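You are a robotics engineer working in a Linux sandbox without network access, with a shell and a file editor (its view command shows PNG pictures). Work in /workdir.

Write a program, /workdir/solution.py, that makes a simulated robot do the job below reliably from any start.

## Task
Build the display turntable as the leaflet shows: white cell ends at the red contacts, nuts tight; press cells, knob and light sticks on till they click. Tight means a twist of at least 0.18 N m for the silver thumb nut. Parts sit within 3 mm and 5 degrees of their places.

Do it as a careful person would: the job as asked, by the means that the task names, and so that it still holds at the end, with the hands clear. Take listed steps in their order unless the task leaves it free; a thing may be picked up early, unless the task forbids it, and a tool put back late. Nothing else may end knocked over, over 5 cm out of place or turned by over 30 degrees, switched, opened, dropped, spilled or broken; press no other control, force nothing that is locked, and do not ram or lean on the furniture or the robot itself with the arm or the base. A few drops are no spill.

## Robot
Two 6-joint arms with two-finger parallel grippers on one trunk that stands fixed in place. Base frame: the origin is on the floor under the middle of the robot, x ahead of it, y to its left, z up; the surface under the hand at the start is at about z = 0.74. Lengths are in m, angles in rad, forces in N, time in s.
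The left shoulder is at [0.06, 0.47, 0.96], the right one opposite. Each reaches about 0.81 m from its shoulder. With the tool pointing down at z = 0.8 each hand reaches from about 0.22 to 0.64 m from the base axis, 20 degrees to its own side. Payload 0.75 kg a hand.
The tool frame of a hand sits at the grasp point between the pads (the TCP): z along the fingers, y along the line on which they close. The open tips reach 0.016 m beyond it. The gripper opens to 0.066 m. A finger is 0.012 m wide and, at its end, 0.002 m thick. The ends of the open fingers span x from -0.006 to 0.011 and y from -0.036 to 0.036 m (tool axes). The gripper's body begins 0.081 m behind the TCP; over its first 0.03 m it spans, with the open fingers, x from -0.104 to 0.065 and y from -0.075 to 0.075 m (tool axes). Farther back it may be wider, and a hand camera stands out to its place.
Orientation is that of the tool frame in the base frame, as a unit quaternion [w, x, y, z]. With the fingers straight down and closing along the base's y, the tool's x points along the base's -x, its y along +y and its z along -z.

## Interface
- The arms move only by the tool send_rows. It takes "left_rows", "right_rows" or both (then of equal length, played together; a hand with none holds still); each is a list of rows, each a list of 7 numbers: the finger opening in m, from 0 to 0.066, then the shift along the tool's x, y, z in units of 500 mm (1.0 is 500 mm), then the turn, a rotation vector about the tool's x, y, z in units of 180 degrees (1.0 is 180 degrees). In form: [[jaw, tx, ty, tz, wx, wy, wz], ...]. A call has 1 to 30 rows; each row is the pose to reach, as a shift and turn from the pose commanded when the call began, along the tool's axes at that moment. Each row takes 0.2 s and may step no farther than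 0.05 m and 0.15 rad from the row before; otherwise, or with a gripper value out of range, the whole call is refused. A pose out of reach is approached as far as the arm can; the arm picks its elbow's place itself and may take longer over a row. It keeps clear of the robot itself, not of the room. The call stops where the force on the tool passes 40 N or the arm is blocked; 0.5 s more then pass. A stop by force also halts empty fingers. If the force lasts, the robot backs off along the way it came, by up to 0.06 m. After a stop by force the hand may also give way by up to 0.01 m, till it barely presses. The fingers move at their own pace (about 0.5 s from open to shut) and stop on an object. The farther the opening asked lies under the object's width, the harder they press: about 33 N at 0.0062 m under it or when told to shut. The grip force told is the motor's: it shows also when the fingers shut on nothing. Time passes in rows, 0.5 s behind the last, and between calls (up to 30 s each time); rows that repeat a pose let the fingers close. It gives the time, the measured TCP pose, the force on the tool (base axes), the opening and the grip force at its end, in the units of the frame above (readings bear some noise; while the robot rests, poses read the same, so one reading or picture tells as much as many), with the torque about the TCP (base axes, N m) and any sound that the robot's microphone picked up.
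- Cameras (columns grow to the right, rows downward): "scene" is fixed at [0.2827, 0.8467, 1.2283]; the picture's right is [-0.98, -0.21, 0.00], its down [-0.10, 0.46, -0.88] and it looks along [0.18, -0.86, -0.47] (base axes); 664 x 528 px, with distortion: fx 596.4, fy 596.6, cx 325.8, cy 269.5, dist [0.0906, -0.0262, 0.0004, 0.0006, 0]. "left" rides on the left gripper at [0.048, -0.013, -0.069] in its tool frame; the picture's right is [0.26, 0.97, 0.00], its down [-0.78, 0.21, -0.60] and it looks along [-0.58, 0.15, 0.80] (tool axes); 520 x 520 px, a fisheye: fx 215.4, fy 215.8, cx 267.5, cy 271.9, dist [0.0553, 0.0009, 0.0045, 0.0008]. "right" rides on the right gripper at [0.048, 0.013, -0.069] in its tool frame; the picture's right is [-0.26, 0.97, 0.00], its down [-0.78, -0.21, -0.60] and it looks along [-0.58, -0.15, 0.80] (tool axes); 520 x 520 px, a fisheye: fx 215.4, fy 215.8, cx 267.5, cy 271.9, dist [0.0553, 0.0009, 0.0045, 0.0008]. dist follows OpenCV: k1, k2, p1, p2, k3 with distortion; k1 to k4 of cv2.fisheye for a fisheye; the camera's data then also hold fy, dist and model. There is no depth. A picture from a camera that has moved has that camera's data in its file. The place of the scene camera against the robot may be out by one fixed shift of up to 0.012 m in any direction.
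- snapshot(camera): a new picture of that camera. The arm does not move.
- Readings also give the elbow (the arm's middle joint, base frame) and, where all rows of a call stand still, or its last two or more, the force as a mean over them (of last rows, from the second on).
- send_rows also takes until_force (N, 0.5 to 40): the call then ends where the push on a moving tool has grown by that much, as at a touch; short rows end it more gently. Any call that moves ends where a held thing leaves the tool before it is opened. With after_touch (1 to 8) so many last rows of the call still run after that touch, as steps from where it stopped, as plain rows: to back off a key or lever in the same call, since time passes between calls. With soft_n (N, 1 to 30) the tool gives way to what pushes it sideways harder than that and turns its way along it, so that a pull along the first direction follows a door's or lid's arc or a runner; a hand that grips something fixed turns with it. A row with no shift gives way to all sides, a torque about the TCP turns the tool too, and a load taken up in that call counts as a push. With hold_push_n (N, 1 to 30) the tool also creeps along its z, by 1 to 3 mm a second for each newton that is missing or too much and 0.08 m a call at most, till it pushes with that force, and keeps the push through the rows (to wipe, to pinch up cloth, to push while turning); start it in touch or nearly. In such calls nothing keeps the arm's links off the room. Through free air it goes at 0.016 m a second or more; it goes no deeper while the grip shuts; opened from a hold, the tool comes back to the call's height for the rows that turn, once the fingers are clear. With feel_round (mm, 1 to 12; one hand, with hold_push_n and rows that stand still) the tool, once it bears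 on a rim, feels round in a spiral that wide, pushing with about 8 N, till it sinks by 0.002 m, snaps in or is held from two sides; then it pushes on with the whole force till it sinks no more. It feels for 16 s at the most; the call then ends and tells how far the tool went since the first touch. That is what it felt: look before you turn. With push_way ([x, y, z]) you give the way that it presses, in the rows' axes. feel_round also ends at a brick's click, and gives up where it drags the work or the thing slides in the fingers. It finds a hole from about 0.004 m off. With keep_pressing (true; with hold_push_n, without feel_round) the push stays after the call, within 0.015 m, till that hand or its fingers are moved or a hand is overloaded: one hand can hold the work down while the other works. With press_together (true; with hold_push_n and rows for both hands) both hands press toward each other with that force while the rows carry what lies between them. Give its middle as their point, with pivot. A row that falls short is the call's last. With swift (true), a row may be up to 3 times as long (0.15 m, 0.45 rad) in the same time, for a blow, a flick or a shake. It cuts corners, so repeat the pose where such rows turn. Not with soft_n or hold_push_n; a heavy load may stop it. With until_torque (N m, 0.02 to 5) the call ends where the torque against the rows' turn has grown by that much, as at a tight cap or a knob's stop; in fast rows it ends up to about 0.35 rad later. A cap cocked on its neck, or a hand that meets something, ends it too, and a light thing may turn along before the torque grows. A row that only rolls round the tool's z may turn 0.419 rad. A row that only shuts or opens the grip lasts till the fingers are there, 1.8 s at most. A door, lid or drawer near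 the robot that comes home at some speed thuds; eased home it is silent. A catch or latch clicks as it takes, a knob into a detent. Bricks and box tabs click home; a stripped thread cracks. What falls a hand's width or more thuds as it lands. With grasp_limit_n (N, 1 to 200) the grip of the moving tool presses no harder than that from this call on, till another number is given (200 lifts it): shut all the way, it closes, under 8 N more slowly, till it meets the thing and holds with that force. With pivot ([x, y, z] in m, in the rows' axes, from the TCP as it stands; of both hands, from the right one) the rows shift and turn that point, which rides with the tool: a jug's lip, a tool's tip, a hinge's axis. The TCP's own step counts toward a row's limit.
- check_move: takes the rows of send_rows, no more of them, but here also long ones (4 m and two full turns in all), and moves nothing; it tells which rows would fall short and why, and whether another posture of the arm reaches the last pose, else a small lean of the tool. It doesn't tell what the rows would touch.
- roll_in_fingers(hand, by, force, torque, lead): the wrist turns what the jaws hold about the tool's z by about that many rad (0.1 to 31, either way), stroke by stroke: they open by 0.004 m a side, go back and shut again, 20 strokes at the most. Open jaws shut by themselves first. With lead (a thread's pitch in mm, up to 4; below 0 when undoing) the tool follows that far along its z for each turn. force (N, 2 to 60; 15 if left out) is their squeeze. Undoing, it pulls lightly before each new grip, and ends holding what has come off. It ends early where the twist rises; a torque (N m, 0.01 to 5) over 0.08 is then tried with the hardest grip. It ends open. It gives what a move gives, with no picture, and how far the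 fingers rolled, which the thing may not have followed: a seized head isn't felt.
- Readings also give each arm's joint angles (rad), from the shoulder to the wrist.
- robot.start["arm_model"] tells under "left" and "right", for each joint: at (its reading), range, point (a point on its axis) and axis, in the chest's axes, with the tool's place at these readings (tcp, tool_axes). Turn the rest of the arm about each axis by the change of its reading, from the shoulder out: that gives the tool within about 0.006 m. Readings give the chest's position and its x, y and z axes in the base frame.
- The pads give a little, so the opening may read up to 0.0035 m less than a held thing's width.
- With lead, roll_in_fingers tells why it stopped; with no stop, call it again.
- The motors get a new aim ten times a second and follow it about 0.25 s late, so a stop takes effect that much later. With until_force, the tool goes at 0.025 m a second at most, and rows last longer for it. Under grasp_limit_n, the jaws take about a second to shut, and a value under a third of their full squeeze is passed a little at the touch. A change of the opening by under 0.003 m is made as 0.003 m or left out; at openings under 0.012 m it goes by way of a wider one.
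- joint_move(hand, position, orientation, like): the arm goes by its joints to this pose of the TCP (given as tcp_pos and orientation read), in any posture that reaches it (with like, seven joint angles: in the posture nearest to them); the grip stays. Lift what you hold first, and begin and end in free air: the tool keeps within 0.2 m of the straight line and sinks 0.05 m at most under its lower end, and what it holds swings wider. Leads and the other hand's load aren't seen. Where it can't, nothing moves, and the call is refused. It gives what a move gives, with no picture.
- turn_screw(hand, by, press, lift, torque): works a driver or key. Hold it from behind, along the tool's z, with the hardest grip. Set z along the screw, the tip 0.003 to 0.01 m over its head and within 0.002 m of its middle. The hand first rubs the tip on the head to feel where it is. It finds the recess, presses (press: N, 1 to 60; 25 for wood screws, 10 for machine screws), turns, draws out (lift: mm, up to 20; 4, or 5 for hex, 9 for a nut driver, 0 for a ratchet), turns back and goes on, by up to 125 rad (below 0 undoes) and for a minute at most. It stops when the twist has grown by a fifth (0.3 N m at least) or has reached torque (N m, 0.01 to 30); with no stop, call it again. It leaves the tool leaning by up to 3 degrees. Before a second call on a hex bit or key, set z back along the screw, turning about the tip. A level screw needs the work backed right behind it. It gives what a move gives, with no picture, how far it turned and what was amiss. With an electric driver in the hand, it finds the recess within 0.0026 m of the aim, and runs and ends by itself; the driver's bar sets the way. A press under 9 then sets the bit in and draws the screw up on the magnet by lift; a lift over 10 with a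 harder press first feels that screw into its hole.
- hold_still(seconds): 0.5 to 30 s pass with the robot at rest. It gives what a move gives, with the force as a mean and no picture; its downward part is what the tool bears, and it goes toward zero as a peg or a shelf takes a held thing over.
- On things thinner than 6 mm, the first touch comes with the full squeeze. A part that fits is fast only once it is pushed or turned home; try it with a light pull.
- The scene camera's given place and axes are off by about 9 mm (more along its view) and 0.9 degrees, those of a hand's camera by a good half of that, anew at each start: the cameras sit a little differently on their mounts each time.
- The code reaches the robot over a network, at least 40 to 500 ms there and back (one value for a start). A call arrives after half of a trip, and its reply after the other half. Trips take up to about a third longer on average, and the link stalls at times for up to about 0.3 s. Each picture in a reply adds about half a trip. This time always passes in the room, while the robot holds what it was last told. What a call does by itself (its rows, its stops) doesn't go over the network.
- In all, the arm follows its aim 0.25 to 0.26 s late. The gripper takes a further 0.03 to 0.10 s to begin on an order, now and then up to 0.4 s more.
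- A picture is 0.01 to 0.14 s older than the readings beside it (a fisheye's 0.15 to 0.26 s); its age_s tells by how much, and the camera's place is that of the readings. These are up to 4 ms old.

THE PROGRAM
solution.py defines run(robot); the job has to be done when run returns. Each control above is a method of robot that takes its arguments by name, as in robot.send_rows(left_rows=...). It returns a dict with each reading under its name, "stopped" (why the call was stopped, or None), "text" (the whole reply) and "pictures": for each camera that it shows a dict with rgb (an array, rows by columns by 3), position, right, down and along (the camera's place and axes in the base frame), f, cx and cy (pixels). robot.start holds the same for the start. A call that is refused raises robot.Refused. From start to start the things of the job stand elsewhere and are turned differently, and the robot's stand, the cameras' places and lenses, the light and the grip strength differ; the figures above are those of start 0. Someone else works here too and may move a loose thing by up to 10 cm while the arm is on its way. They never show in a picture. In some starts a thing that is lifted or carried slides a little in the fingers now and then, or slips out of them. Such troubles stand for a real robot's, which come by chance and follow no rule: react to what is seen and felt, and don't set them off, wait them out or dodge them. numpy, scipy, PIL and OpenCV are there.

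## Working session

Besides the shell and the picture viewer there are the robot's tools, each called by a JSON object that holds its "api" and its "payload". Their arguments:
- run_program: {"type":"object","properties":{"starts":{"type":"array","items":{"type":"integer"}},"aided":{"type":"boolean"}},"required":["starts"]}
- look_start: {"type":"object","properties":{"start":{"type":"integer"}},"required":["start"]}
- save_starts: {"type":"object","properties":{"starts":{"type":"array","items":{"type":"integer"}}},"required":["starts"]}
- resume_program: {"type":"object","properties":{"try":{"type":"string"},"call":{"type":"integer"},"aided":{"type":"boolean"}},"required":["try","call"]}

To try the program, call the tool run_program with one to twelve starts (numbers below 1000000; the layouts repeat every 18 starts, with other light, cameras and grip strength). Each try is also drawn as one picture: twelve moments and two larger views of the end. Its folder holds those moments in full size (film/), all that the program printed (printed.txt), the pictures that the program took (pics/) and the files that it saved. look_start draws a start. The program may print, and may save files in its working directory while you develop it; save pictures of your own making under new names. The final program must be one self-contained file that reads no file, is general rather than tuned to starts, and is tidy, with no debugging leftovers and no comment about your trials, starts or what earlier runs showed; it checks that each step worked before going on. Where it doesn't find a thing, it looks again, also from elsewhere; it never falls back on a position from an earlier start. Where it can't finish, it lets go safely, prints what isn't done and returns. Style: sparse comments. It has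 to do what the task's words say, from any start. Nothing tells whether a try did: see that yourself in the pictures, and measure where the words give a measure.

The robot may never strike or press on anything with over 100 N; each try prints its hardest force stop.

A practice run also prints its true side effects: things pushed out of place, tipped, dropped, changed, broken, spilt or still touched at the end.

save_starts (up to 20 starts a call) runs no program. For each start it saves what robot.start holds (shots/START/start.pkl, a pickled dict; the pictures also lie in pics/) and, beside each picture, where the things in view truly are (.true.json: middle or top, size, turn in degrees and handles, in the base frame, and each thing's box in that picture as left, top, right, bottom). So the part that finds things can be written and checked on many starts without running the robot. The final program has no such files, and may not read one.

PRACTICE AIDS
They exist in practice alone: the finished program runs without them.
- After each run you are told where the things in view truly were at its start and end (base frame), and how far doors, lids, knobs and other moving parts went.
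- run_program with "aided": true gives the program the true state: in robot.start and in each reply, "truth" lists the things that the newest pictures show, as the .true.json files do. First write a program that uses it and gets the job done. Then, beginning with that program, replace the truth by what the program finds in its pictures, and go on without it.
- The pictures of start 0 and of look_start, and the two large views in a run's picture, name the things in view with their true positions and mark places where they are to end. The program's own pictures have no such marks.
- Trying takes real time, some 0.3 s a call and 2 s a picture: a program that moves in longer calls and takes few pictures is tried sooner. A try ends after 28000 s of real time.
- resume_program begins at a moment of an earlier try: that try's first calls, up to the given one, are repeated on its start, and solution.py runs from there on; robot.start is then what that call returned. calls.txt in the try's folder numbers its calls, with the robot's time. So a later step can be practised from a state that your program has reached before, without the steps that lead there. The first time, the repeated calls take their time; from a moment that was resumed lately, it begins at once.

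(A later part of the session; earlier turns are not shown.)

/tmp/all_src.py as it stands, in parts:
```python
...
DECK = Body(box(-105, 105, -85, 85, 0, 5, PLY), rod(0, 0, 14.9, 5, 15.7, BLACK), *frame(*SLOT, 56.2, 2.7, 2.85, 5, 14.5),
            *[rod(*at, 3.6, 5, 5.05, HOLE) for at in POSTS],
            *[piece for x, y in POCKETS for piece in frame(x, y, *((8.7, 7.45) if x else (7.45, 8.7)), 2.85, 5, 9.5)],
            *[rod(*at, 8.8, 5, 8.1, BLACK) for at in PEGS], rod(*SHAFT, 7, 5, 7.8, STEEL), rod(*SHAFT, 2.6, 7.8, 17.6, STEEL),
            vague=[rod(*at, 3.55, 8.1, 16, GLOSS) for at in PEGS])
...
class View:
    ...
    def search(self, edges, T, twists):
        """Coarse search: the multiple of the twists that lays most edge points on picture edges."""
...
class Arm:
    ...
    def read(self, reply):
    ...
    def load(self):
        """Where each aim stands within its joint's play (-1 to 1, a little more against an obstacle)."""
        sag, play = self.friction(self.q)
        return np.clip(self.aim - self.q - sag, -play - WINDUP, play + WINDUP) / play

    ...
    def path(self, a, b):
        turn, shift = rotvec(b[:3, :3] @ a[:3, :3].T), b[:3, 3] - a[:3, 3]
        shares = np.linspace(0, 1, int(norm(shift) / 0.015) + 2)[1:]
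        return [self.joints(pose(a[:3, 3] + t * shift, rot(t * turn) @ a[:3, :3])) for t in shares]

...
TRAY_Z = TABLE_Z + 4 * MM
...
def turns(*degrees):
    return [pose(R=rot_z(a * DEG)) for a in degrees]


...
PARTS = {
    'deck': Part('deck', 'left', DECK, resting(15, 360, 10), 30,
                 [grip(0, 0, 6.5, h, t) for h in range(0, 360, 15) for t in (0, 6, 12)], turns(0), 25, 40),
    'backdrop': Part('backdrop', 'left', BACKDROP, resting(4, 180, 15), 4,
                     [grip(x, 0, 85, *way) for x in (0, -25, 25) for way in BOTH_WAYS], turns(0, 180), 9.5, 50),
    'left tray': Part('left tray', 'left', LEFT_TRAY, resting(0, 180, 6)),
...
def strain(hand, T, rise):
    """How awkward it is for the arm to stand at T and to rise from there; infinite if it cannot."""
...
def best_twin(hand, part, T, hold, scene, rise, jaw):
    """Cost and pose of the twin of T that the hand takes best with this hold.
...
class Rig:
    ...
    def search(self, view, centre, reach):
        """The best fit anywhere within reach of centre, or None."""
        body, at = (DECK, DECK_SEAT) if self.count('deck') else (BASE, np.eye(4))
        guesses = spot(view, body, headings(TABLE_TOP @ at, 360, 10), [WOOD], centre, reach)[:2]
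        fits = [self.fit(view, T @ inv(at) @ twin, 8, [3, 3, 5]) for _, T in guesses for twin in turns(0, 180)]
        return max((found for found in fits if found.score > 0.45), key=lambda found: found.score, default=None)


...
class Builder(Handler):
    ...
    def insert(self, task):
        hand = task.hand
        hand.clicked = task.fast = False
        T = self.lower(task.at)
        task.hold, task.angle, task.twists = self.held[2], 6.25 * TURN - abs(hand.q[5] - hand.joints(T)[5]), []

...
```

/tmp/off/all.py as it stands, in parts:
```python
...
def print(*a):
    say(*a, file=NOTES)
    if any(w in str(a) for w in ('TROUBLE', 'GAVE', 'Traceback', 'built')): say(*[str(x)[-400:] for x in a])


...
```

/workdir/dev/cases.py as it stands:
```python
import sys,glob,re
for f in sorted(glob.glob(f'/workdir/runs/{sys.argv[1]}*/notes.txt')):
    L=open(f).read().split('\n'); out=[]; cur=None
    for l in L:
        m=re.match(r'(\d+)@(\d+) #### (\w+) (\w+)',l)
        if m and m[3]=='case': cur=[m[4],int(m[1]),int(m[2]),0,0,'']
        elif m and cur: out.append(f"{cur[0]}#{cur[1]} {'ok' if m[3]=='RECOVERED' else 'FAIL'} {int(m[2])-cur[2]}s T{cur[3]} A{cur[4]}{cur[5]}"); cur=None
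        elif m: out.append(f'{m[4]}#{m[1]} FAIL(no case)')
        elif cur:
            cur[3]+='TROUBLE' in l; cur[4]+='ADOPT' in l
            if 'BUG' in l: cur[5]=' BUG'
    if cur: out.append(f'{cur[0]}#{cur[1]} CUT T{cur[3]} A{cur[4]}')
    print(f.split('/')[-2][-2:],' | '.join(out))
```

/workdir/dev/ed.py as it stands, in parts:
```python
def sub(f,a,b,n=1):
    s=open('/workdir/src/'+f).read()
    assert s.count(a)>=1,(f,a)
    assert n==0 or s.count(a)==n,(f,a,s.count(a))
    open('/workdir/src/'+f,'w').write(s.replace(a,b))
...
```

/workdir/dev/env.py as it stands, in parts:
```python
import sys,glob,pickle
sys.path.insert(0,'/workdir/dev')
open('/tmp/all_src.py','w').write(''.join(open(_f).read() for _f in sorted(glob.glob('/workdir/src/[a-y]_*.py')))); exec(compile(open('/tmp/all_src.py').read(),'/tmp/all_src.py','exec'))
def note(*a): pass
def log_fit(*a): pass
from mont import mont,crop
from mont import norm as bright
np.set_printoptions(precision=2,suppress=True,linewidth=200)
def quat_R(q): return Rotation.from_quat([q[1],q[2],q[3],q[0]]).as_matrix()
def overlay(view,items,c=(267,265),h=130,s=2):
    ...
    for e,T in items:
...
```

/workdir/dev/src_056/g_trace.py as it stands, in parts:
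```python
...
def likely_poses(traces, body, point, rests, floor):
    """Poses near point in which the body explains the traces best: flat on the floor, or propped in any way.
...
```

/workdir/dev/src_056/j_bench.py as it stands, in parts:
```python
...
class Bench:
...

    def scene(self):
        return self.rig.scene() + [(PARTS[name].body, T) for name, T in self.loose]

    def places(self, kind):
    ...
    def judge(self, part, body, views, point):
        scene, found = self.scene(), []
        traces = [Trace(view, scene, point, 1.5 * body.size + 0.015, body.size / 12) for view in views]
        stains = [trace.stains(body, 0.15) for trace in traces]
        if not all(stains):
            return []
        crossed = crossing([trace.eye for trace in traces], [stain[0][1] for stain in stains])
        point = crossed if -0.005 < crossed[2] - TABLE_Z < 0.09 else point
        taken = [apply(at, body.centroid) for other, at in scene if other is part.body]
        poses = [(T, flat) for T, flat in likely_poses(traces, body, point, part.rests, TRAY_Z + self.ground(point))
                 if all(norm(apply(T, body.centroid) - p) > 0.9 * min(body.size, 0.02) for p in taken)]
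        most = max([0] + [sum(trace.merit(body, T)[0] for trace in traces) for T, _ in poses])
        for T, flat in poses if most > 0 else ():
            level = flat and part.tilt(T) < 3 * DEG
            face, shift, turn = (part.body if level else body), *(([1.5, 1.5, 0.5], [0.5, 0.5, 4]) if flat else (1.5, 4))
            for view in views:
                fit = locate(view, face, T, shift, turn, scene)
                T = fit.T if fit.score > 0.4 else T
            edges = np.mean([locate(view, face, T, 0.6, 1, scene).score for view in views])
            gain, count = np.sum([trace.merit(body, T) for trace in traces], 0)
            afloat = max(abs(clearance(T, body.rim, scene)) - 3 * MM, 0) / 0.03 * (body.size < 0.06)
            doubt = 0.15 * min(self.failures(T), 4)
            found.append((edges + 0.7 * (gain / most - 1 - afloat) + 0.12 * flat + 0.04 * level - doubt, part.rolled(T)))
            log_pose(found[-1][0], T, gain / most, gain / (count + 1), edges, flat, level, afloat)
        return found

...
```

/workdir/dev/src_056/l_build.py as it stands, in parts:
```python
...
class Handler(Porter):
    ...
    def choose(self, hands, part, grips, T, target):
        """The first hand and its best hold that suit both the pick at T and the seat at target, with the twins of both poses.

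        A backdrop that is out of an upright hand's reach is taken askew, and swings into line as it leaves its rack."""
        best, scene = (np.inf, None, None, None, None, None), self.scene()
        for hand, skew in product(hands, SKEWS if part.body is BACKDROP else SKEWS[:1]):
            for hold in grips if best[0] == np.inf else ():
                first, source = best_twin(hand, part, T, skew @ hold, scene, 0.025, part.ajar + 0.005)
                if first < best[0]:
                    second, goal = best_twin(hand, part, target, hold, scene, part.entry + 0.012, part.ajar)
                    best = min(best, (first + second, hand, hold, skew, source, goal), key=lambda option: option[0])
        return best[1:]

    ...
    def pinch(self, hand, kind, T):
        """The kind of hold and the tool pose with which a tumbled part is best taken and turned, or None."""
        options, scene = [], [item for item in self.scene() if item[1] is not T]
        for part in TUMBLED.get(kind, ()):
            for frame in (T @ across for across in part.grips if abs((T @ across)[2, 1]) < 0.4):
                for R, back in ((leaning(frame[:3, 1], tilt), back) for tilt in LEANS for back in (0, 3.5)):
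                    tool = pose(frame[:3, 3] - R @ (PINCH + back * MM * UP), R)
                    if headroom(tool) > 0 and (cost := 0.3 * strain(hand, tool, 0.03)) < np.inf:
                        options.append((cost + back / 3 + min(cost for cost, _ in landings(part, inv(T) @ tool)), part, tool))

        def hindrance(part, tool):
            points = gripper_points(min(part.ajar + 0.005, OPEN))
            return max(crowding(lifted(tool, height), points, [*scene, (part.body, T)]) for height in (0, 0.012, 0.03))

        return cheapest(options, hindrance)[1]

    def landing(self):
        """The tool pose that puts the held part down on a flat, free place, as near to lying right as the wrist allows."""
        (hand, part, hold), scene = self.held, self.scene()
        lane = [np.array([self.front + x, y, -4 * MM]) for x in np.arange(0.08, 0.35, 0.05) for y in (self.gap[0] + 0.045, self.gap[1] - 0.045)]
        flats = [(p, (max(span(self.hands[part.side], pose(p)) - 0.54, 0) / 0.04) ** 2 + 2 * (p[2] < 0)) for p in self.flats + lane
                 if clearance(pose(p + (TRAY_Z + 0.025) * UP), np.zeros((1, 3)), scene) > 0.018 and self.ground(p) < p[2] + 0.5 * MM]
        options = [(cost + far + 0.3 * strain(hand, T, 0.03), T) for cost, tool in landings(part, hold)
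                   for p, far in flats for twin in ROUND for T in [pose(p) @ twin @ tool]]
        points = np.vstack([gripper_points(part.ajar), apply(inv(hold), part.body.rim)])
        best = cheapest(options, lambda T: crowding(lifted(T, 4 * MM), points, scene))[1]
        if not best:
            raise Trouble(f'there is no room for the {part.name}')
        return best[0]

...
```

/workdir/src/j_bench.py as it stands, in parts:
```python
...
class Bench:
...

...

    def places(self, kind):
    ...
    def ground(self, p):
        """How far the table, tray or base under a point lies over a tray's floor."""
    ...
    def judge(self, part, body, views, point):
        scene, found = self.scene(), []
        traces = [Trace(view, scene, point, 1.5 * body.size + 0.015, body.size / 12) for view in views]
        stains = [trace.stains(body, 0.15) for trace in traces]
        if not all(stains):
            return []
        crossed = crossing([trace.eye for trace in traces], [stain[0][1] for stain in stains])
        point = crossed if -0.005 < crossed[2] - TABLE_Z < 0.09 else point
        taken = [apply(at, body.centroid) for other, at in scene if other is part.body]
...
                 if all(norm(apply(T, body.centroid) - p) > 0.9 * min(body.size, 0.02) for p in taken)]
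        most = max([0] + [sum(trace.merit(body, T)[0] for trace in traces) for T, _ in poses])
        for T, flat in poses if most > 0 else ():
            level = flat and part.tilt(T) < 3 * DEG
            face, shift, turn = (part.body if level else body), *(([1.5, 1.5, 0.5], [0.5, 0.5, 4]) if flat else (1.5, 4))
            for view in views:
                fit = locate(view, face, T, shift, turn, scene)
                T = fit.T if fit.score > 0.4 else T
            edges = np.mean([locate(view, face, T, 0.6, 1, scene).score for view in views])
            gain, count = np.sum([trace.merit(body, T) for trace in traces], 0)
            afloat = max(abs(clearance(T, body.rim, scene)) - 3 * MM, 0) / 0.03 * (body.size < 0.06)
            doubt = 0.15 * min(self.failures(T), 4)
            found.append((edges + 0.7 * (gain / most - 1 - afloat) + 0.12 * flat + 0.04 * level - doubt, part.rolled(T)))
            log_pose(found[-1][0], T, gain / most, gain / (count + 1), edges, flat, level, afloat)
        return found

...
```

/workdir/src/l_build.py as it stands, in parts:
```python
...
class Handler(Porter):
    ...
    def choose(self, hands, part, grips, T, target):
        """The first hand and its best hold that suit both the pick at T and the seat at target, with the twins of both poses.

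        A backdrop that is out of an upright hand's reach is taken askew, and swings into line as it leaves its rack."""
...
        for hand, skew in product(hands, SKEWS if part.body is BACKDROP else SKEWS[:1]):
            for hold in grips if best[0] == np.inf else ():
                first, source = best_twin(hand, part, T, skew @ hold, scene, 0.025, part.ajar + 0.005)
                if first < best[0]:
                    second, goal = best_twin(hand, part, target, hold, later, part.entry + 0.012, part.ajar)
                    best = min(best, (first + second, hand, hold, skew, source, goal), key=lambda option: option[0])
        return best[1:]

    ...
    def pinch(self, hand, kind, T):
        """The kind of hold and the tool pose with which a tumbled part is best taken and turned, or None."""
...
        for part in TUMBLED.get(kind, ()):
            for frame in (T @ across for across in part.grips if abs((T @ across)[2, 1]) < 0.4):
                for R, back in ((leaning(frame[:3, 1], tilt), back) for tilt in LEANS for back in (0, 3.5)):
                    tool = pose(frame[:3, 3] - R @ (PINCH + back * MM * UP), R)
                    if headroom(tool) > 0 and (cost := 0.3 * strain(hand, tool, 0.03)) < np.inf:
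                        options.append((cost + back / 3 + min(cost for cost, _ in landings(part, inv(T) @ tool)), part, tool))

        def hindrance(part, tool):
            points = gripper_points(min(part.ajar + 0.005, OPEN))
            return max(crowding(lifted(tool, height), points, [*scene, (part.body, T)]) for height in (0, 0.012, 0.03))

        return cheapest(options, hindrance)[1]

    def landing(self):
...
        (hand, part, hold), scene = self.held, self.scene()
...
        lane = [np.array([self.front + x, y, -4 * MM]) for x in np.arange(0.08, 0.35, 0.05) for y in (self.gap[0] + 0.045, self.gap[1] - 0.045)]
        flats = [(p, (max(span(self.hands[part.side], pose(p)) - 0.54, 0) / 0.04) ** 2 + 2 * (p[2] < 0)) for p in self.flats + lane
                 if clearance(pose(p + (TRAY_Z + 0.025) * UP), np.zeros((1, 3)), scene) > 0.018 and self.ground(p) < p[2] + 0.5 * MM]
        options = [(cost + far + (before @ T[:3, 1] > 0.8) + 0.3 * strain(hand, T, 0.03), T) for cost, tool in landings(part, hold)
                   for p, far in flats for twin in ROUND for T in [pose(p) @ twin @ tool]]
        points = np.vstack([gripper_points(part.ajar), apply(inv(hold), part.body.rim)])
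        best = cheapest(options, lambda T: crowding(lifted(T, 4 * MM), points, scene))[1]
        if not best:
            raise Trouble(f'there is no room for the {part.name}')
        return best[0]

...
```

View /workdir/dev/m1.png

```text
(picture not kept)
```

```bash
cd /workdir; cat dev/ed.py; cat > /tmp/e1.py <<'E'
import sys; sys.path.insert(0,'/workdir/dev')
from ed import *
sub('l_build.py',"""        best, scene = (np.inf, None, None, None, None, None), self.scene()
""","""        best, scene, later = (np.inf, None, None, None, None, None), self.scene(), self.scene(T)
""")
sub('l_build.py',"best_twin(hand, part, target, hold, scene, part.entry + 0.012, part.ajar)","best_twin(hand, part, target, hold, later, part.entry + 0.012, part.ajar)")
sub('l_build.py',"options, scene = [], [item for item in self.scene() if item[1] is not T]","options, scene = [], self.scene(T)")
sub('j_bench.py',"""    def scene(self):
        return self.rig.scene() + [(PARTS[name].body, T) for name, T in self.loose]
""","""    def scene(self, without=None):
        return self.rig.scene() + [(PARTS[name].body, T) for name, T in self.loose if T is not without]
""")
sub('j_bench.py',"""        poses = [(T, flat) for T, flat in likely_poses(traces, body, point, part.rests, TRAY_Z + self.ground(point))
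                 if all(""","""        poses = [(T @ twin, flat) for T, flat in likely_poses(traces, body, point, part.rests, TRAY_Z + self.ground(point))
                 for twin in turns(0, 180)[:1 + (body is DECK)]
                 if all(""")
sub('l_build.py','''        """The tool pose that puts the held part down on a flat, free place, as near to lying right as the wrist allows."""
        (hand, part, hold), scene = self.held, self.scene()
''','''        """The tool pose that puts the held part down on a flat, free place, turned anew and as near to lying right as may be."""
        (hand, part, hold), scene = self.held, self.scene()
        before = (self.source[1] @ hold)[:3, 1]
''')
sub('l_build.py',"options = [(cost + far + 0.3 * strain(hand, T, 0.03), T) for","options = [(cost + far + (before @ T[:3, 1] > 0.8) + 0.3 * strain(hand, T, 0.03), T) for")
E
python3 /tmp/e1.py; cat src/g_trace.py | cut -c1-200
```

```text
def sub(f,a,b,n=1):
    s=open('/workdir/src/'+f).read()
    assert s.count(a)>=1,(f,a)
    assert n==0 or s.count(a)==n,(f,a,s.count(a))
    open('/workdir/src/'+f,'w').write(s.replace(a,b))
def cut(f,a,b,new):
    s=open('/workdir/src/'+f).read()
    i=s.index(a); j=s.index(b,i) if b else len(s)
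    open('/workdir/src/'+f,'w').write(s[:i]+new+s[j:])


# ---------------------------------------------------------------- finding a part in any pose

SOLIDS = {NUT: Body(rod(0, 0, 12.3, 6, 16, SILVER), rod(0, 0, 6, 0, 6, SILVER), rod(0, 0, 3, -0.05, 16.05, BLACK), shade=0.7, step=2)}


def misfit(seen, colours):
    """How unlikely it is that these colours look like the tones seen. Brightness and saturation vary most."""
    model = tones(colours)
    miss, hue, strength = seen - model, unit(model[..., 1:]), norm(model[..., 1:])
    along = (miss[..., 1:] * hue).sum(-1)
    across = np.sqrt(np.abs((miss[..., 1:] ** 2).sum(-1) - along ** 2))
    return np.log1p((miss[..., 0] / 0.3) ** 2 + (along / (0.08 + 0.2 * strength)) ** 2 + (across / (0.07 + 0.08 * strength)) ** 2)


class Trace:
    """What a view shows within reach of centre, against what the known scene would have it show."""

    def __init__(self, view, scene, centre, reach, step):
        camera = view.hand.camera(view.q)
        scene, self.eye = staged(view, [(SOLIDS.get(body, body), T) for body, T in scene]), camera[:3, 3]
        blur = max(0.4 * step * view.lens.f[0] / norm(centre - self.eye), 0.6)
        picture = tones(cv2.GaussianBlur(view.rgb, (0, 0), blur) * (0.75 / np.percentile(view.rgb, 92)))

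        def compare(count, step):
            rays = unit(lattice(centre, count, step, centre[2]) - self.eye)
            depth, colour = view.colours(rays.reshape(-1, 3) @ camera[:3, :3], scene)
            seen = sample(picture, view.lens.project(rays @ camera[:3, :3]))
            return rays, depth.reshape(rays.shape[:2]) * view.clear(rays @ camera[:3, :3]), seen, colour.reshape(rays.shape)

        _, depth, seen, colour = compare(20, 0.009)
        cast = np.median((seen - tones(colour))[(depth > 0) & (depth < 9)], 0)
        self.rays, self.depth, seen, colour = compare(int(reach / step), step)
        self.seen, self.step, slack = seen - cast, step, max(int(1.5 * MM / step), 1)
        self.doubt = np.min([misfit(self.seen, np.roll(colour, (i, j), (0, 1))) for i in (-slack, 0, slack) for j in (-slack, 0, slack)], 0)
        self.doubt = np.minimum(self.doubt, 3) * (self.depth < 9)

    def gain(self, colours, where=...):
        return np.clip(self.doubt[where] - misfit(self.seen[where], colours), -1.5, 2)

    def stains(self, body, least):
        """Rays to the patches that have the body's colours without a known cause, best first, with the scene's depth."""
        radius = np.median(np.ptp(body.corners(), axis=0)) / 2
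        gain = np.max([self.gain(colour * shade) for colour in np.unique(body.colour, axis=0) for shade in (1, body.shade)], 0)
        level = cv2.GaussianBlur(np.maximum(gain, 0) * (self.depth > 0), (0, 0), 0.6 * radius / self.step)
        peaks = (level > least) & (self.depth > 0) & (level >= cv2.dilate(level, np.ones((2 * int(radius / self.step) + 1,) * 2)))
        return sorted(zip(level[peaks], self.rays[peaks], self.depth[peaks]), key=lambda stain: -stain[0])

    def merit(self, body, T):
        """The gain summed over what would be seen of the body at T, and the number of those spots."""
        way = apply(T, body.middle) - self.eye
        near = (self.rays @ unit(way) > np.sqrt(1 - min(body.size / norm(way), 1) ** 2)) & (self.depth > 0)
        depth, colours = body.cast(apply(inv(T), self.eye), self.rays[near] @ T[:3, :3])
        near[near] = shown = depth < np.minimum(self.depth[near] + 2 * MM, 9)
        return self.gain(colours[shown], near).sum(), shown.sum()


def crossing(eyes, rays):
    """The point nearest to these lines of sight."""
    across = [np.eye(3) - np.outer(ray, ray) for ray in rays]
    return np.linalg.solve(sum(across), sum(A @ eye for A, eye in zip(across, eyes)))


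def stable_lays(body):
    """The orientations in which a body stays lying on a flat floor."""
    tilts = np.arange(-9, 191 if body.round.all() else 360) * DEG
    heights = [-((body.rim - body.centroid) @ rot_y(tilt)[2]).min() for tilt in tilts]
    lays = [rot_y(tilts[i]) for i in range(9, len(tilts) - 9) if heights[i] <= min(heights[i - 9:i + 10])]
    return lays + [rot([side * np.pi / 2, 0, 0]) for side in SIDES if not body.round.all()]


def improved(loss, T, body, shift, turn):
    """The pose of least loss near T, within about this shift (a share of the body's size) and turn."""
    rng, centre, mean, spread = np.random.default_rng(0), apply(T, body.centroid), np.zeros(6), np.eye(6)

    def moved(x):
        R = rot(x[3:] * turn) @ T[:3, :3]
        return pose(centre + x[:3] * shift * body.size - R @ body.centroid, R)

    for _ in range(8):
        x = mean + rng.standard_normal((45, 6)) @ spread.T
        best = x[np.argsort([loss(moved(v)) for v in x])[:7]]
        spread = np.linalg.cholesky(0.6 * (best - mean).T @ (best - mean) / 7 + 0.2 * spread @ spread.T)
        mean = best[:4].mean(0)
    return moved(mean)


def likely_poses(traces, body, point, rests, floor):
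    """Poses near point in which the body explains the traces best: flat on the floor, or propped in any way.

    Each comes with whether it is a flat one. Large things are taken not to turn over."""
    def sunk(T):
        return floor - apply(T, body.rim)[:, 2].min()

    def loss(T):
        return -sum(trace.merit(body, T)[0] for trace in traces) * (1 - max(sunk(T) - 2 * MM, 0) / 0.03)

    def placed(R, flat):
        T = pose(point - R @ body.centroid, R)
        return lifted(T, sunk(T) if flat else max(sunk(T), 0))

    small, starts = body.size < 0.06, []
    turns = [T[:3, :3] for T in rests] + list(Rotation.random(200, 0).as_matrix()) * bool(small)
    point = apply(improved(loss, min((placed(R, False) for R in turns[::2]), key=loss), body, 0.25, 0.2), body.centroid)
    for lay in stable_lays(body) if small else ():
        best = min((rot_z(a * DEG) @ lay for a in range(0, 360, 15)), key=lambda R: loss(placed(R, True)))
        for R in best, rot_z(np.pi) @ best:
            yield improved(loss, placed(R, True), body, np.array([0.2, 0.2, 0.02]), np.array([0, 0, 0.25])), True
    for T in sorted((placed(R, False) for R in turns), key=loss):
        if len(starts) < 5 and all(norm((T - other)[:3, 2 if body.round.all() else slice(3)].ravel()) > 0.7 for other in starts):
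            starts.append(T)
            yield improved(loss, T, body, 0.18, 0.2), False
```

```bash
cd /workdir; sed -n '/^1307@.*case stick/,$p' runs/056_start66/notes.txt | cut -c1-180 | head -48; echo ------; sed -n '/^1099@.*case stick/,$p' runs/056_start74/notes.txt | cut -c1-180 | head -40
```

```text
1307@2355 #### case stick
1307@2355 no hold light stick [341.2 166.1 753.4]
1310@2369   suspect stick [316.5 157.3 758.8] 9 0
1316@2378   suspect stick [403.7 151.0 757.7] 7 0
1325@2405   suspect stick [364.0 151.7 756.7] 8 0
1331@2416   suspect stick [640.0 198.8 759.0] 7 0
1340@2444   suspect stick [350.2 78.6 828.7] 8 0
1346@2453   suspect stick [407.1 -22.0 814.9] 7 0
1357@2486   suspect stick [644.6 382.8 760.8] 2 0
1363@2498   suspect stick [344.0 121.5 821.3] 1 0
1372@2525   suspect stick [442.1 139.8 756.8] 9 0
1378@2535   suspect stick [645.6 441.2 758.5] 8 0
1387@2562   suspect stick [629.1 -114.3 760.4] 5 0
1394@2577   suspect stick [319.0 -112.6 758.0] 4 0
1404@2609   suspect stick [410.2 149.4 813.0] 5 0
1410@2619   suspect stick [360.7 150.9 864.5] 4 0
1419@2642   suspect stick [405.5 451.9 766.1] 2 0
1425@2652   suspect stick [541.6 450.0 763.6] 1 0
1434@2676   suspect stick [347.5 -21.0 805.4] 3 0
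1441@2691   suspect stick [282.0 -9.7 812.9] 2 0
1451@2720   suspect stick [422.7 36.9 808.6] 6 0
1457@2731   suspect stick [278.2 136.5 759.2] 5 0
1466@2763   suspect stick [332.0 445.5 759.5] 2 0
1472@2773   suspect stick [285.6 171.9 753.8] 1 0
1482@2799   suspect stick [349.3 22.6 831.2] 5 0
1489@2815   suspect stick [418.7 116.7 812.1] 4 0
1495@2828 found stick 0.32@378,71,799 0.27@327,168,748
1495@2828 ADOPT stick [403.6 52.9 798.3] tilt 91
1495@2828 no hold light stick [378.4 71.2 798.8]
1498@2847   suspect stick [332.4 167.2 754.9] 9 0
1504@2856   suspect stick [354.6 79.6 831.3] 8 0
1513@2883   suspect stick [411.7 145.8 756.7] 14 0
1519@2895   suspect stick [364.0 153.7 756.8] 12 0
1528@2920   suspect stick [405.2 -23.0 815.5] 5 0
1535@2935   suspect stick [283.1 -11.7 816.2] 4 0
1545@2966   suspect stick [627.6 -111.5 760.4] 18 0
1552@2981   suspect stick [694.0 216.5 749.9] 17 0
1562@3015   suspect stick [645.6 441.2 758.5] 12 1
1568@3025   suspect stick [655.7 384.7 752.3] 11 1
1577@3051   suspect stick [319.0 -112.6 758.0] 6 0
1584@3065   suspect stick [639.0 195.4 760.2] 5 0
1594@3096   suspect stick [350.9 -22.2 804.1] 3 0
1601@3111   suspect stick [345.9 121.9 822.2] 2 0
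1611@3141   suspect stick [640.3 244.1 760.1] 5 0
1617@3152   suspect stick [541.6 450.0 763.6] 4 0
1626@3178   suspect stick [410.0 145.1 814.5] 2 0
1632@3188   suspect stick [415.6 9.7 803.2] 1 0
1641@3213   suspect stick [424.4 51.9 807.3] 1 0
------
1099@1754 #### case stick
1102@1759 pick light stick 0.848 112 [0.2 0.8 -0.2] lean 4.02 skew 0 left
1105@1764   gripped [-0.2 0.0 0.2] 14.5
1110@1774   in hand 0.9 55 [-0.2 -0.1 0.3] [0.0 -0.6 -0.0]
1110@1774   base 0.649 265 [0.7 -0.3 0.8]
1111@1776 TROUBLE INJECTED at 1 of 3 
1123@1792   suspect stick [343.8 -91.2 754.3] 9 0
1129@1800   suspect stick [417.0 104.6 812.9] 8 0
1139@1828   suspect stick [410.2 136.5 756.6] 13 0
1145@1838   suspect stick [312.7 154.9 757.3] 11 0
1154@1856   suspect stick [350.4 73.4 823.8] 6 0
1160@1864   suspect stick [387.9 -32.5 814.0] 5 0
1170@1892   suspect stick [567.6 173.1 759.9] 11 0
1177@1906   suspect stick [363.0 114.9 810.7] 10 0
1186@1926   suspect stick [367.1 150.9 757.2] 7 0
1192@1935   suspect stick [583.9 436.8 756.2] 6 0
1201@1958   suspect stick [277.7 -109.5 761.9] 10 0
1208@1970   suspect stick [586.2 -122.2 756.6] 9 0
1218@2001   suspect stick [329.5 -30.4 812.5] 3 0
1225@2015   suspect stick [279.6 184.8 754.7] 2 0
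1235@2040   suspect stick [579.4 380.2 759.8] 6 0
1241@2048   suspect stick [506.0 445.0 763.0] 5 0
1250@2069   suspect stick [265.9 -6.5 812.5] 1 0
1260@2090   suspect stick [281.3 -42.9 757.6] 7 0
1266@2098   suspect stick [325.0 -46.7 757.5] 6 0
1276@2128   suspect stick [321.6 115.5 818.0] 7 0
1282@2137   suspect stick [321.7 443.4 761.2] 6 0
1292@2163   suspect stick [338.9 18.4 830.8] 3 0
1299@2177   suspect stick [347.9 199.9 753.6] 2 0
1305@2192 found stick 0.42@336,-90,746 0.24@381,-48,749
1305@2192 ADOPT stick [366.4 -96.0 745.7] tilt 89.6
1309@2210 pinch light stick right tilt 89.6 lean 1.22 [-0.0 -0.0 -1.0] 16 0.596 [0.6 -0.4 -1.0]
1315@2218   gripped [2.3 0.6 3.3] 14.3
1316@2219 landing [421.4 -79.3 799.7] lean 63 left 26.8
1320@2232   landed [1.7 -0.4 0.9] [-5.0 -5.6 5.0]
1328@2244   suspect stick [298.0 -46.8 758.5] 11 0
1334@2252   suspect stick [335.6 -52.9 758.8] 9 0
1344@2270   suspect stick [410.2 136.5 756.5] 13 0
1350@2280   suspect stick [314.7 154.9 757.3] 11 0
1359@2298   suspect stick [353.8 72.0 823.7] 7 0
```

```bash
cd /workdir; python3 - <<'E'
import glob,re,collections
rows=[]
for f in sorted(glob.glob('runs/0[3-5]*/notes.txt')):
    L=open(f).read().split('\n'); done=-1; picks=0; n=0
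    for l in L:
        m=re.match(r'== \d+ t=\d+ done (\d+)',l)
        if m: done=int(m.group(1)); n+=1
        if ' gripped ' in l or ' handle ' in l: picks+=1
        if l.startswith('   #') and re.search('left the|slipp|no longer',l):
            rows.append((f.split('/')[1],done+1,picks,l[:110]))
for r in rows: print(*r)
print(len([f for f in glob.glob('runs/0[3-5]*/notes.txt') if 'done 10' in open(f).read()]))
E
```

```text
042_start4 6 10    #270 send_rows: heard: thud | stopped in row 6 (left hand): the held thing left the tool; the commanded pos
042_start5 3 26    #435 send_rows: stops so far: 8 | stopped in row 8 (right hand): the held thing left the tool; the commande
042_start6 1 6    #142 send_rows: stopped in row 5 (right hand): the held thing left the tool; the commanded pose is now the 
043_start1 11 22    #760 send_rows: stopped in row 21 (left hand): the held thing left the tool; the commanded pose is now the 
043_start13 2 5    #139 send_rows: stopped in row 1 (right hand): the held thing left the tool; the commanded pose is now the 
043_start4 2 5    #158 send_rows: stops so far: 1 | stopped in row 5 (right hand): the held thing left the tool; the commande
044_start8 2 6    #150 send_rows: stopped in row 19 (right hand): the held thing left the tool; the commanded pose is now the
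049_start20 0 6    #181 send_rows: heard: thud | stopped in row 9 (right hand): the held thing left the tool; the commanded po
050_start41 0 1    #71 send_rows: stopped in row 2 (left hand): the held thing left the tool; the commanded pose is now the me
052_start40 10 20    #1210 send_rows: stopped in row 12 (left hand): the held thing left the tool; the commanded pose is now the
053_start40 10 18    #808 send_rows: heard: thud | stopped in row 25 (right hand): the held thing left the tool; the commanded p
053_start49 1 4    #115 send_rows: stopped in row 4 (right hand): the held thing left the tool; the commanded pose is now the 
054_start62 6 12    #298 send_rows: stopped in row 4 (left hand): the held thing left the tool; the commanded pose is now the m
056_start73 7 35    #901 send_rows: stopped in row 6 (left hand): the held thing left the tool; the commanded pose is now the m
056_start73 8 83    #2220 send_rows: heard: thud | stopped in row 8 (left hand): the held thing left the tool; the commanded po
47
```

```bash
cd /workdir; python3 dev/cases.py 056 | cut -c1-130 | sort -k3,3 | head -60; sed -n '/^563@.*case nut/,$p' runs/056_start73/notes.txt | cut -c1-170 | head -30
```

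```text
70 motor#1755 FAIL(no case) | orange#1812 ok 154s T1 A1 | green#1938 ok 79s T1 A1 | nut#2095 ok 174s T1 A1 | wheel#2496 ok 80s T1 
65 motor#61 ok 99s T1 A1 | orange#202 ok 268s T1 A1 | green#398 ok 197s T1 A2 | deck#492 CUT T6 A40
66 cell#127 ok 139s T1 A1 | knob#813 ok 437s T1 A6 | platter#1017 ok 64s T1 A1 | stick#1057 ok 403s T2 A1 | stick#1307 CUT T1 A6
67 cell#138 ok 114s T1 A1 | orange#208 ok 158s T1 A1 | nut#483 ok 227s T1 A1 | nut#612 ok 201s T1 A1 | wheel#816 ok 102s T1 A1 | w
68 motor#59 ok 196s T2 A1 | nut#653 ok 762s T2 A3 | nut#988 ok 411s T1 A3 | wheel#1242 ok 90s T1 A1 | knob#1289 ok 428s T1 A2 | pl
69 cell#153 ok 124s T1 A1 | green#343 ok 88s T1 A1 | deck#397 ok 87s T1 A1 | wheel#893 ok 79s T1 A1 | knob#965 ok 103s T1 A1 | sti
71 orange#191 ok 180s T1 A2 | blue#302 ok 89s T1 A1 | green#358 ok 234s T1 A3 | deck#486 FAIL 470s T5 A4
72 motor#58 ok 122s T1 A2 | cell#198 ok 133s T1 A2 | orange#281 ok 125s T1 A1 | deck#408 FAIL 362s T5 A3
73 cell#186 ok 91s T1 A1 | orange#240 ok 170s T1 A1 | blue#355 ok 77s T1 A1 | green#406 ok 138s T1 A2 | deck#486 ok 146s T1 A1 | n
74 green#302 ok 415s T1 A5 | wheel#945 ok 81s T1 A1 | stick#1099 CUT T2 A8
563@944 #### case nut
566@949 pick thumb nut 0.782 45 [-2.1 -1.6 0.0] lean 0.00558 skew 0 left
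571@956   gripped [-0.2 -0.3 0.2] 23.1
573@960 TROUBLE INJECTED at 9 of 18 
584@972   suspect nut [338.1 150.9 753.5] 6 0
590@980 found nut 0.84@367,177,755
590@980 ADOPT nut [366.8 177.2 746.9] tilt 180 true off [-68.2 -217.8 -5.1] tilt 0
593@1005 pinch thumb nut left tilt 180 lean 7 [0.1 -0.0 -1.0] 25 0.247 [-6.4 0.5 0.6]
599@1012   gripped [-1.6 -1.2 -0.6] 23.1
600@1014 landing [430.3 351.5 767.3] lean 49 left 124
605@1030   landed [2.1 0.7 -0.3] [-3.1 0.3 3.2]
613@1043   suspect nut [428.3 339.6 753.9] 11 1
619@1051 found nut 0.83@430,339,759
619@1051 ADOPT nut [429.9 338.9 750.8] tilt 180 true off [-5.1 -56.1 -1.2] tilt 0
622@1070 pinch thumb nut left tilt 180 lean 7 [0.1 -0.0 -1.0] 25 0.876 [-0.3 -0.6 2.7]
625@1074   gripped [1.3 0.1 0.6] 24.1
626@1075 landing [426.6 337.7 777.4] lean 56 left 117
632@1089   landed [1.6 -2.4 0.7] [-4.1 2.1 2.3]
640@1103   suspect nut [431.6 361.8 753.9] 10 1
646@1110 found nut 0.88@434,362,758
646@1110 ADOPT nut [433.5 361.8 750.1] tilt 180 true off [-1.5 -33.2 -1.9] tilt 0
649@1132 pinch thumb nut left tilt 180 lean 0.0351 [0.0 -0.0 -1.0] 25 0.792 [-0.6 -0.1 2.6]
653@1137   gripped [0.9 -0.9 -0.1] 23.1
654@1139 landing [426.8 338.4 777.4] lean 56 left 124
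660@1154   landed [1.0 -2.1 -0.4] [-3.4 2.9 2.4]
668@1167   suspect nut [431.6 358.9 753.8] 13 1
674@1174 found nut 0.84@434,359,758
674@1174 ADOPT nut [434.0 358.7 750.3] tilt 180 true off [-1.0 -36.3 -1.7] tilt 0
677@1194 pinch thumb nut left tilt 180 lean 0.0309 [0.0 -0.0 -1.0] 25 0.839 [-1.3 -0.5 3.0]
683@1202   gripped [-2.9 0.1 -0.6] 24.8
```

```bash
cd /workdir; sed -n '/done 3$/,/done 5$/p' runs/056_start74/notes.txt | cut -c1-170 | head -70; python3 - <<'E'
import pickle
LOG,V=pickle.load(open('/workdir/runs/056_start74/log.pkl','rb'))
last=None
for k in sorted(V):
    if 270<k<560:
        r=[(t['name'][:5],t['centre'],t['tilt']) for t in V[k]['truth'] if t['name'] in('blue gear','green gear')]
        if r!=last: print(k,r)
        last=r
E
```

```text
== 279 t=405 done 3
282@411 pick blue gear 0.684 89 [-1.8 -1.1 -0.1] lean 8 skew 0 right
285@415   gripped [0.0 -0.0 -0.9] 14.9
289@421   in hand 0.6 69 [-0.0 -0.2 -0.4] [0.2 0.1 -0.0]
289@421   base 0.636 411 [0.3 0.2 0.3]
292@425   peck [-0.2 -0.2 21.0] [0.7 -0.3 16.0] 4
293@426     rub [-1.0 -0.1 9.7]
294@427     sink [-0.1 -0.8 2.7] 1.3
295@428     sink [-0.1 -0.6 -0.1] 4.2
== 296 t=429 entered
302@435   check 0.653 90 [0.1 0.3 -0.1] [-0.1 -1.1 0.0]
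== 302 t=435 done 4
302@435 #### case green
305@441 pick green gear 0.818 85 [-0.5 -1.1 -0.2] lean 0.0127 skew 0 right
310@447   gripped [-1.8 0.2 -0.6] 14.4
312@452 TROUBLE INJECTED at 14 of 16 
325@474   suspect green [374.1 6.0 758.6] 1 0
332@487 found green 0.63@373,5,753
332@487 ADOPT green [373.3 9.0 762.4] tilt 25.4 true off [-5.7 -1.0 -1.6] tilt 27
332@487 no hold green gear [373.2 4.8 753.5]
335@520   suspect green [372.5 0.8 766.1] 1 0
349@549   suspect green [360.3 83.7 759.3] 2 0
355@556   suspect green [554.4 256.0 776.8] 1 0
361@562 found green 0.51@373,5,755
361@562 ADOPT green [373.4 9.2 763.8] tilt 27.6 true off [-5.6 -0.8 -0.2] tilt 27
361@562 no hold green gear [373.2 4.6 755.0]
364@590   suspect green [373.8 0.9 761.2] 1 0
378@618   suspect green [360.3 83.7 759.2] 2 0
384@625   suspect green [554.3 256.6 776.6] 1 0
390@632 found green 0.36@373,4,755
390@632 ADOPT green [373.5 9.0 763.8] tilt 27.5 true off [-5.5 -1.0 -0.2] tilt 27
390@632 no hold green gear [373.4 4.4 755.1]
393@660   suspect green [373.8 0.8 761.7] 1 0
407@689   suspect green [360.3 83.7 759.2] 2 0
413@696   suspect green [554.3 256.4 776.6] 1 0
451@767 found green 0.29@373,5,756
451@767 ADOPT green [373.5 9.2 764.6] tilt 26.7 true off [-5.5 -0.8 0.6] tilt 27
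454@777 pinch green gear right tilt 26.7 lean 28.1 [-0.5 -0.0 -0.9] 42 0.387 [-0.9 0.8 -1.5]
459@786   gripped [3.7 -2.5 0.4] 38.8
460@787 landing [468.7 -182.8 764.5] lean 42 left 12.3
464@797   landed [1.3 0.6 0.9] [-4.9 -1.7 4.5]
472@809   suspect green [472.0 -179.3 749.7] 3 1
478@816 found green 0.99@471,-179,745
478@816 ADOPT green [471.3 -179.4 754.9] tilt 0.27 true off [-6.7 -0.4 0.9] tilt 0
481@827 pick green gear 0.796 84 [0.1 -0.3 -0.6] lean 0.27 skew 0 right
485@832   gripped [-1.3 -0.4 -0.7] 14.2
489@838   in hand 0.471 68 [-0.2 -0.0 0.3] [-0.4 -1.1 0.0]
489@838   base 0.578 427 [-5.9 -2.8 -0.1]
491@840   peck [-0.6 0.1 18.4] [-0.5 0.2 15.5] 4.1
492@841     rub [-1.4 0.2 9.7]
493@843     sink [-0.7 -0.6 3.4] 2.5
494@843     sink [-0.8 -0.6 -0.0] 0.9
== 495 t=844 entered
501@850   check 0.643 85 [-0.5 -0.7 -0.1] [-0.1 0.3 -0.0]
501@850 #### RECOVERED green
== 501 t=850 done 5
279 [('green', [0.474, -0.172, 0.754], 0), ('blue ', [0.399, -0.17, 0.754], 0)]
289 [('green', [0.474, -0.172, 0.754], 0), ('blue ', [0.401, 0.023, 0.808], 1)]
302 [('green', [0.474, -0.172, 0.754], 0), ('blue ', [0.401, 0.023, 0.774], 0)]
321 [('green', [0.379, 0.01, 0.764], 27), ('blue ', [0.401, 0.023, 0.774], 0)]
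472 [('green', [0.478, -0.179, 0.754], 0), ('blue ', [0.406, 0.071, 0.757], 117)]
489 [('green', [0.4, -0.012, 0.807], 1), ('blue ', [0.406, 0.071, 0.757], 117)]
501 [('green', [0.396, -0.017, 0.774], 0), ('blue ', [0.406, 0.071, 0.757], 117)]
```

```bash
cd /workdir; cat dev/t10.py | head -40; sed -n '/^2823@.*case stick/,$p' runs/056_start70/notes.txt | grep -v suspect | cut -c1-150 | head -12;  grep -h -A400 "case stick" runs/056_start{66,67,68,69,70,74}/notes.txt | grep -E "case|ADOPT|RECOV|INJ" | cut -c1-110 | head -60; cd dev; python3 lv.py 056_start74 1123 1126 1129 bare=True h=220 s=1.1
```

```text
"""judge on the recorded inspections -> res.pkl"""
from ins import *
import multiprocessing as mp
LAB={13:0,39:0,59:0,62:0,63:0,174:0,60:90,119:90,123:90,125:90,14:0,70:0,143:0,184:90}
def true_tilt(i):
    o=D[i]
    if o['truth']: return None if o['kind']=='cell' else o['truth']['tilt']
    return LAB.get(i,-1)
def one(i):
    o=D[i]; job,views=case(o); part=PARTS[o['kind']]; body=SOLIDS.get(part.body,part.body); POSES.clear(); job.rejected=[]; t=time.time()
    job.judge(part,body,views,o['p'])
    return i,sorted(POSES,key=lambda p:-p[0]),time.time()-t
def inside(o): return o['p'][0]<0.68 and abs(o['p'][1])<0.5
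if __name__=='__main__':
    kinds=sys.argv[1].split(','); neg=int(sys.argv[2]) if len(sys.argv)>2 else 0
    I=[i for i,o in enumerate(D) if (o['kind'] in kinds or kinds==['all']) and (true_tilt(i)!=-1 or neg and inside(o) and i%neg==0)]
    with mp.Pool(2) as P: res=P.map(one,I,1)
    old=pickle.load(open('/workdir/dev/res.pkl','rb')) if os.path.exists('/workdir/dev/res.pkl') else {}
    old.update({i:ps for i,ps,_ in res}); pickle.dump(old,open('/workdir/dev/res.pkl','wb'))
    for kind in PARTS:
        out=[];ng=[]
        for i,ps,t in res:
            if D[i]['kind']!=kind: continue
            tt=true_tilt(i)
            if tt==-1: ng.append(f'{i}:{ps[0][0]:.2f}g{ps[0][3]:.1f}' if ps else '-'); continue
            if not ps: out.append(f'{i}:{tt}>NONE'); continue
            got=lean_of(ps[0][1])/DEG; err=abs(got-(90 if tt is None else tt))
            if kind=='wheel': err=min(err,abs(180-got-tt))
            out.append(f"{i}:{tt}>{got:.0f}{'!!' if err>15 else ''} {ps[0][0]:.2f}g{ps[0][3]:.1f}")
        if out or ng: print(kind,' | '.join(out),' NEG',' '.join(ng))
    print('time',np.mean([t for *_,t in res]))
2823@5008 #### case stick
2826@5014 pick light stick 0.805 122 [0.7 0.8 0.8] lean 16.1 skew 0 left
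2829@5018   gripped [0.4 -0.9 -0.4] 14.4
2832@5027 TROUBLE INJECTED at 26 of 29 
2889@5145 found stick 0.49@389,-93,799 0.23@437,-33,799
2889@5145 ADOPT stick [408.6 -69.1 797.8] tilt 91.3
2892@5157 pinch light stick left tilt 91.3 lean 13.9 [0.1 -0.2 -1.0] 16 0.575 [0.9 -0.5 -2.1]
2897@5165   gripped [2.5 -3.5 9.1] 27.4
2918@5203 found stick 0.69@388,-91,798 0.28@440,-34,800
2918@5203 ADOPT stick [408.3 -68.1 796.9] tilt 91.3
2921@5214 pinch light stick right tilt 91.3 lean 12 [-0.0 -0.2 -1.0] 16 0.581 [0.6 -0.7 -1.8]
2926@5221   gripped [1.7 1.8 9.8] 28.5
1057@1952 #### case stick
1072@1982 TROUBLE INJECTED at 0 of 4 
1128@2099 ADOPT stick [310.7 170.8 749.1] tilt 97.8
1307@2355 #### RECOVERED stick
1307@2355 #### case stick
1495@2828 ADOPT stick [403.6 52.9 798.3] tilt 91
1679@3303 ADOPT stick [320.5 170.5 771.5] tilt 180
1875@3771 ADOPT stick [311.7 171.0 750.8] tilt 97.3
2063@4227 ADOPT stick [404.2 33.6 793.3] tilt 97.7
2243@4688 ADOPT stick [319.2 170.5 771.8] tilt 180
2301@4827 ADOPT stick [310.1 168.9 747.0] tilt 93.5
1198@2261 #### case stick
1212@2286 TROUBLE INJECTED at 1 of 3 
1231@2319 ADOPT stick [296.8 97.9 753.1] tilt 91.1
1257@2381 ADOPT stick [343.8 129.7 771.9] tilt 0.169
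1297@2442 #### RECOVERED stick
1534@3103 #### case stick
1547@3134 TROUBLE INJECTED at 1 of 3 
1564@3159 ADOPT stick [400.1 214.9 797.8] tilt 91.5
1586@3207 ADOPT stick [400.4 214.7 797.3] tilt 91.4
1608@3255 ADOPT stick [400.3 214.5 797.5] tilt 91.4
1635@3321 ADOPT stick [351.8 310.0 753.1] tilt 83.3
1661@3386 ADOPT stick [365.2 330.8 774.5] tilt 0.289
1694@3442 #### RECOVERED stick
1044@1721 #### case stick
1056@1744 TROUBLE INJECTED at 4 of 31 
1073@1770 ADOPT stick [661.1 430.8 773.2] tilt 0.424
1110@1828 #### RECOVERED stick
2703@4785 #### case stick
2712@4807 TROUBLE INJECTED at 19 of 24 
2729@4827 ADOPT stick [314.2 152.4 750.6] tilt 91.5
2755@4886 ADOPT stick [334.9 294.2 751.3] tilt 90.9
2785@4958 ADOPT stick [345.3 176.4 773.4] tilt 0.207
2823@5008 #### RECOVERED stick
2823@5008 #### case stick
2832@5027 TROUBLE INJECTED at 26 of 29 
2889@5145 ADOPT stick [408.6 -69.1 797.8] tilt 91.3
2918@5203 ADOPT stick [408.3 -68.1 796.9] tilt 91.3
2946@5254 ADOPT stick [407.7 -68.2 798.1] tilt 91.7
2968@5292 ADOPT stick [408.0 -68.2 798.1] tilt 91.3
2996@5344 ADOPT stick [408.8 -68.2 797.0] tilt 91.1
3024@5395 ADOPT stick [408.5 -68.2 797.3] tilt 91.1
3087@5540 ADOPT stick [407.9 -68.1 798.0] tilt 91.2
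1099@1754 #### case stick
1111@1776 TROUBLE INJECTED at 1 of 3 
1305@2192 ADOPT stick [366.4 -96.0 745.7] tilt 89.6
1514@2624 ADOPT stick [408.5 -75.1 747.8] tilt 91
1898@3422 ADOPT stick [408.5 -67.6 748.5] tilt 91
2099@3832 ADOPT stick [408.8 -67.2 748.9] tilt 91
2306@4264 ADOPT stick [263.5 -32.7 798.4] tilt 91
2367@4389 ADOPT stick [568.1 -103.7 721.1] tilt 17.9
2552@4790 ADOPT stick [386.9 7.7 821.2] tilt 180
2761@5234 ADOPT stick [394.7 62.6 797.7] tilt 91
```

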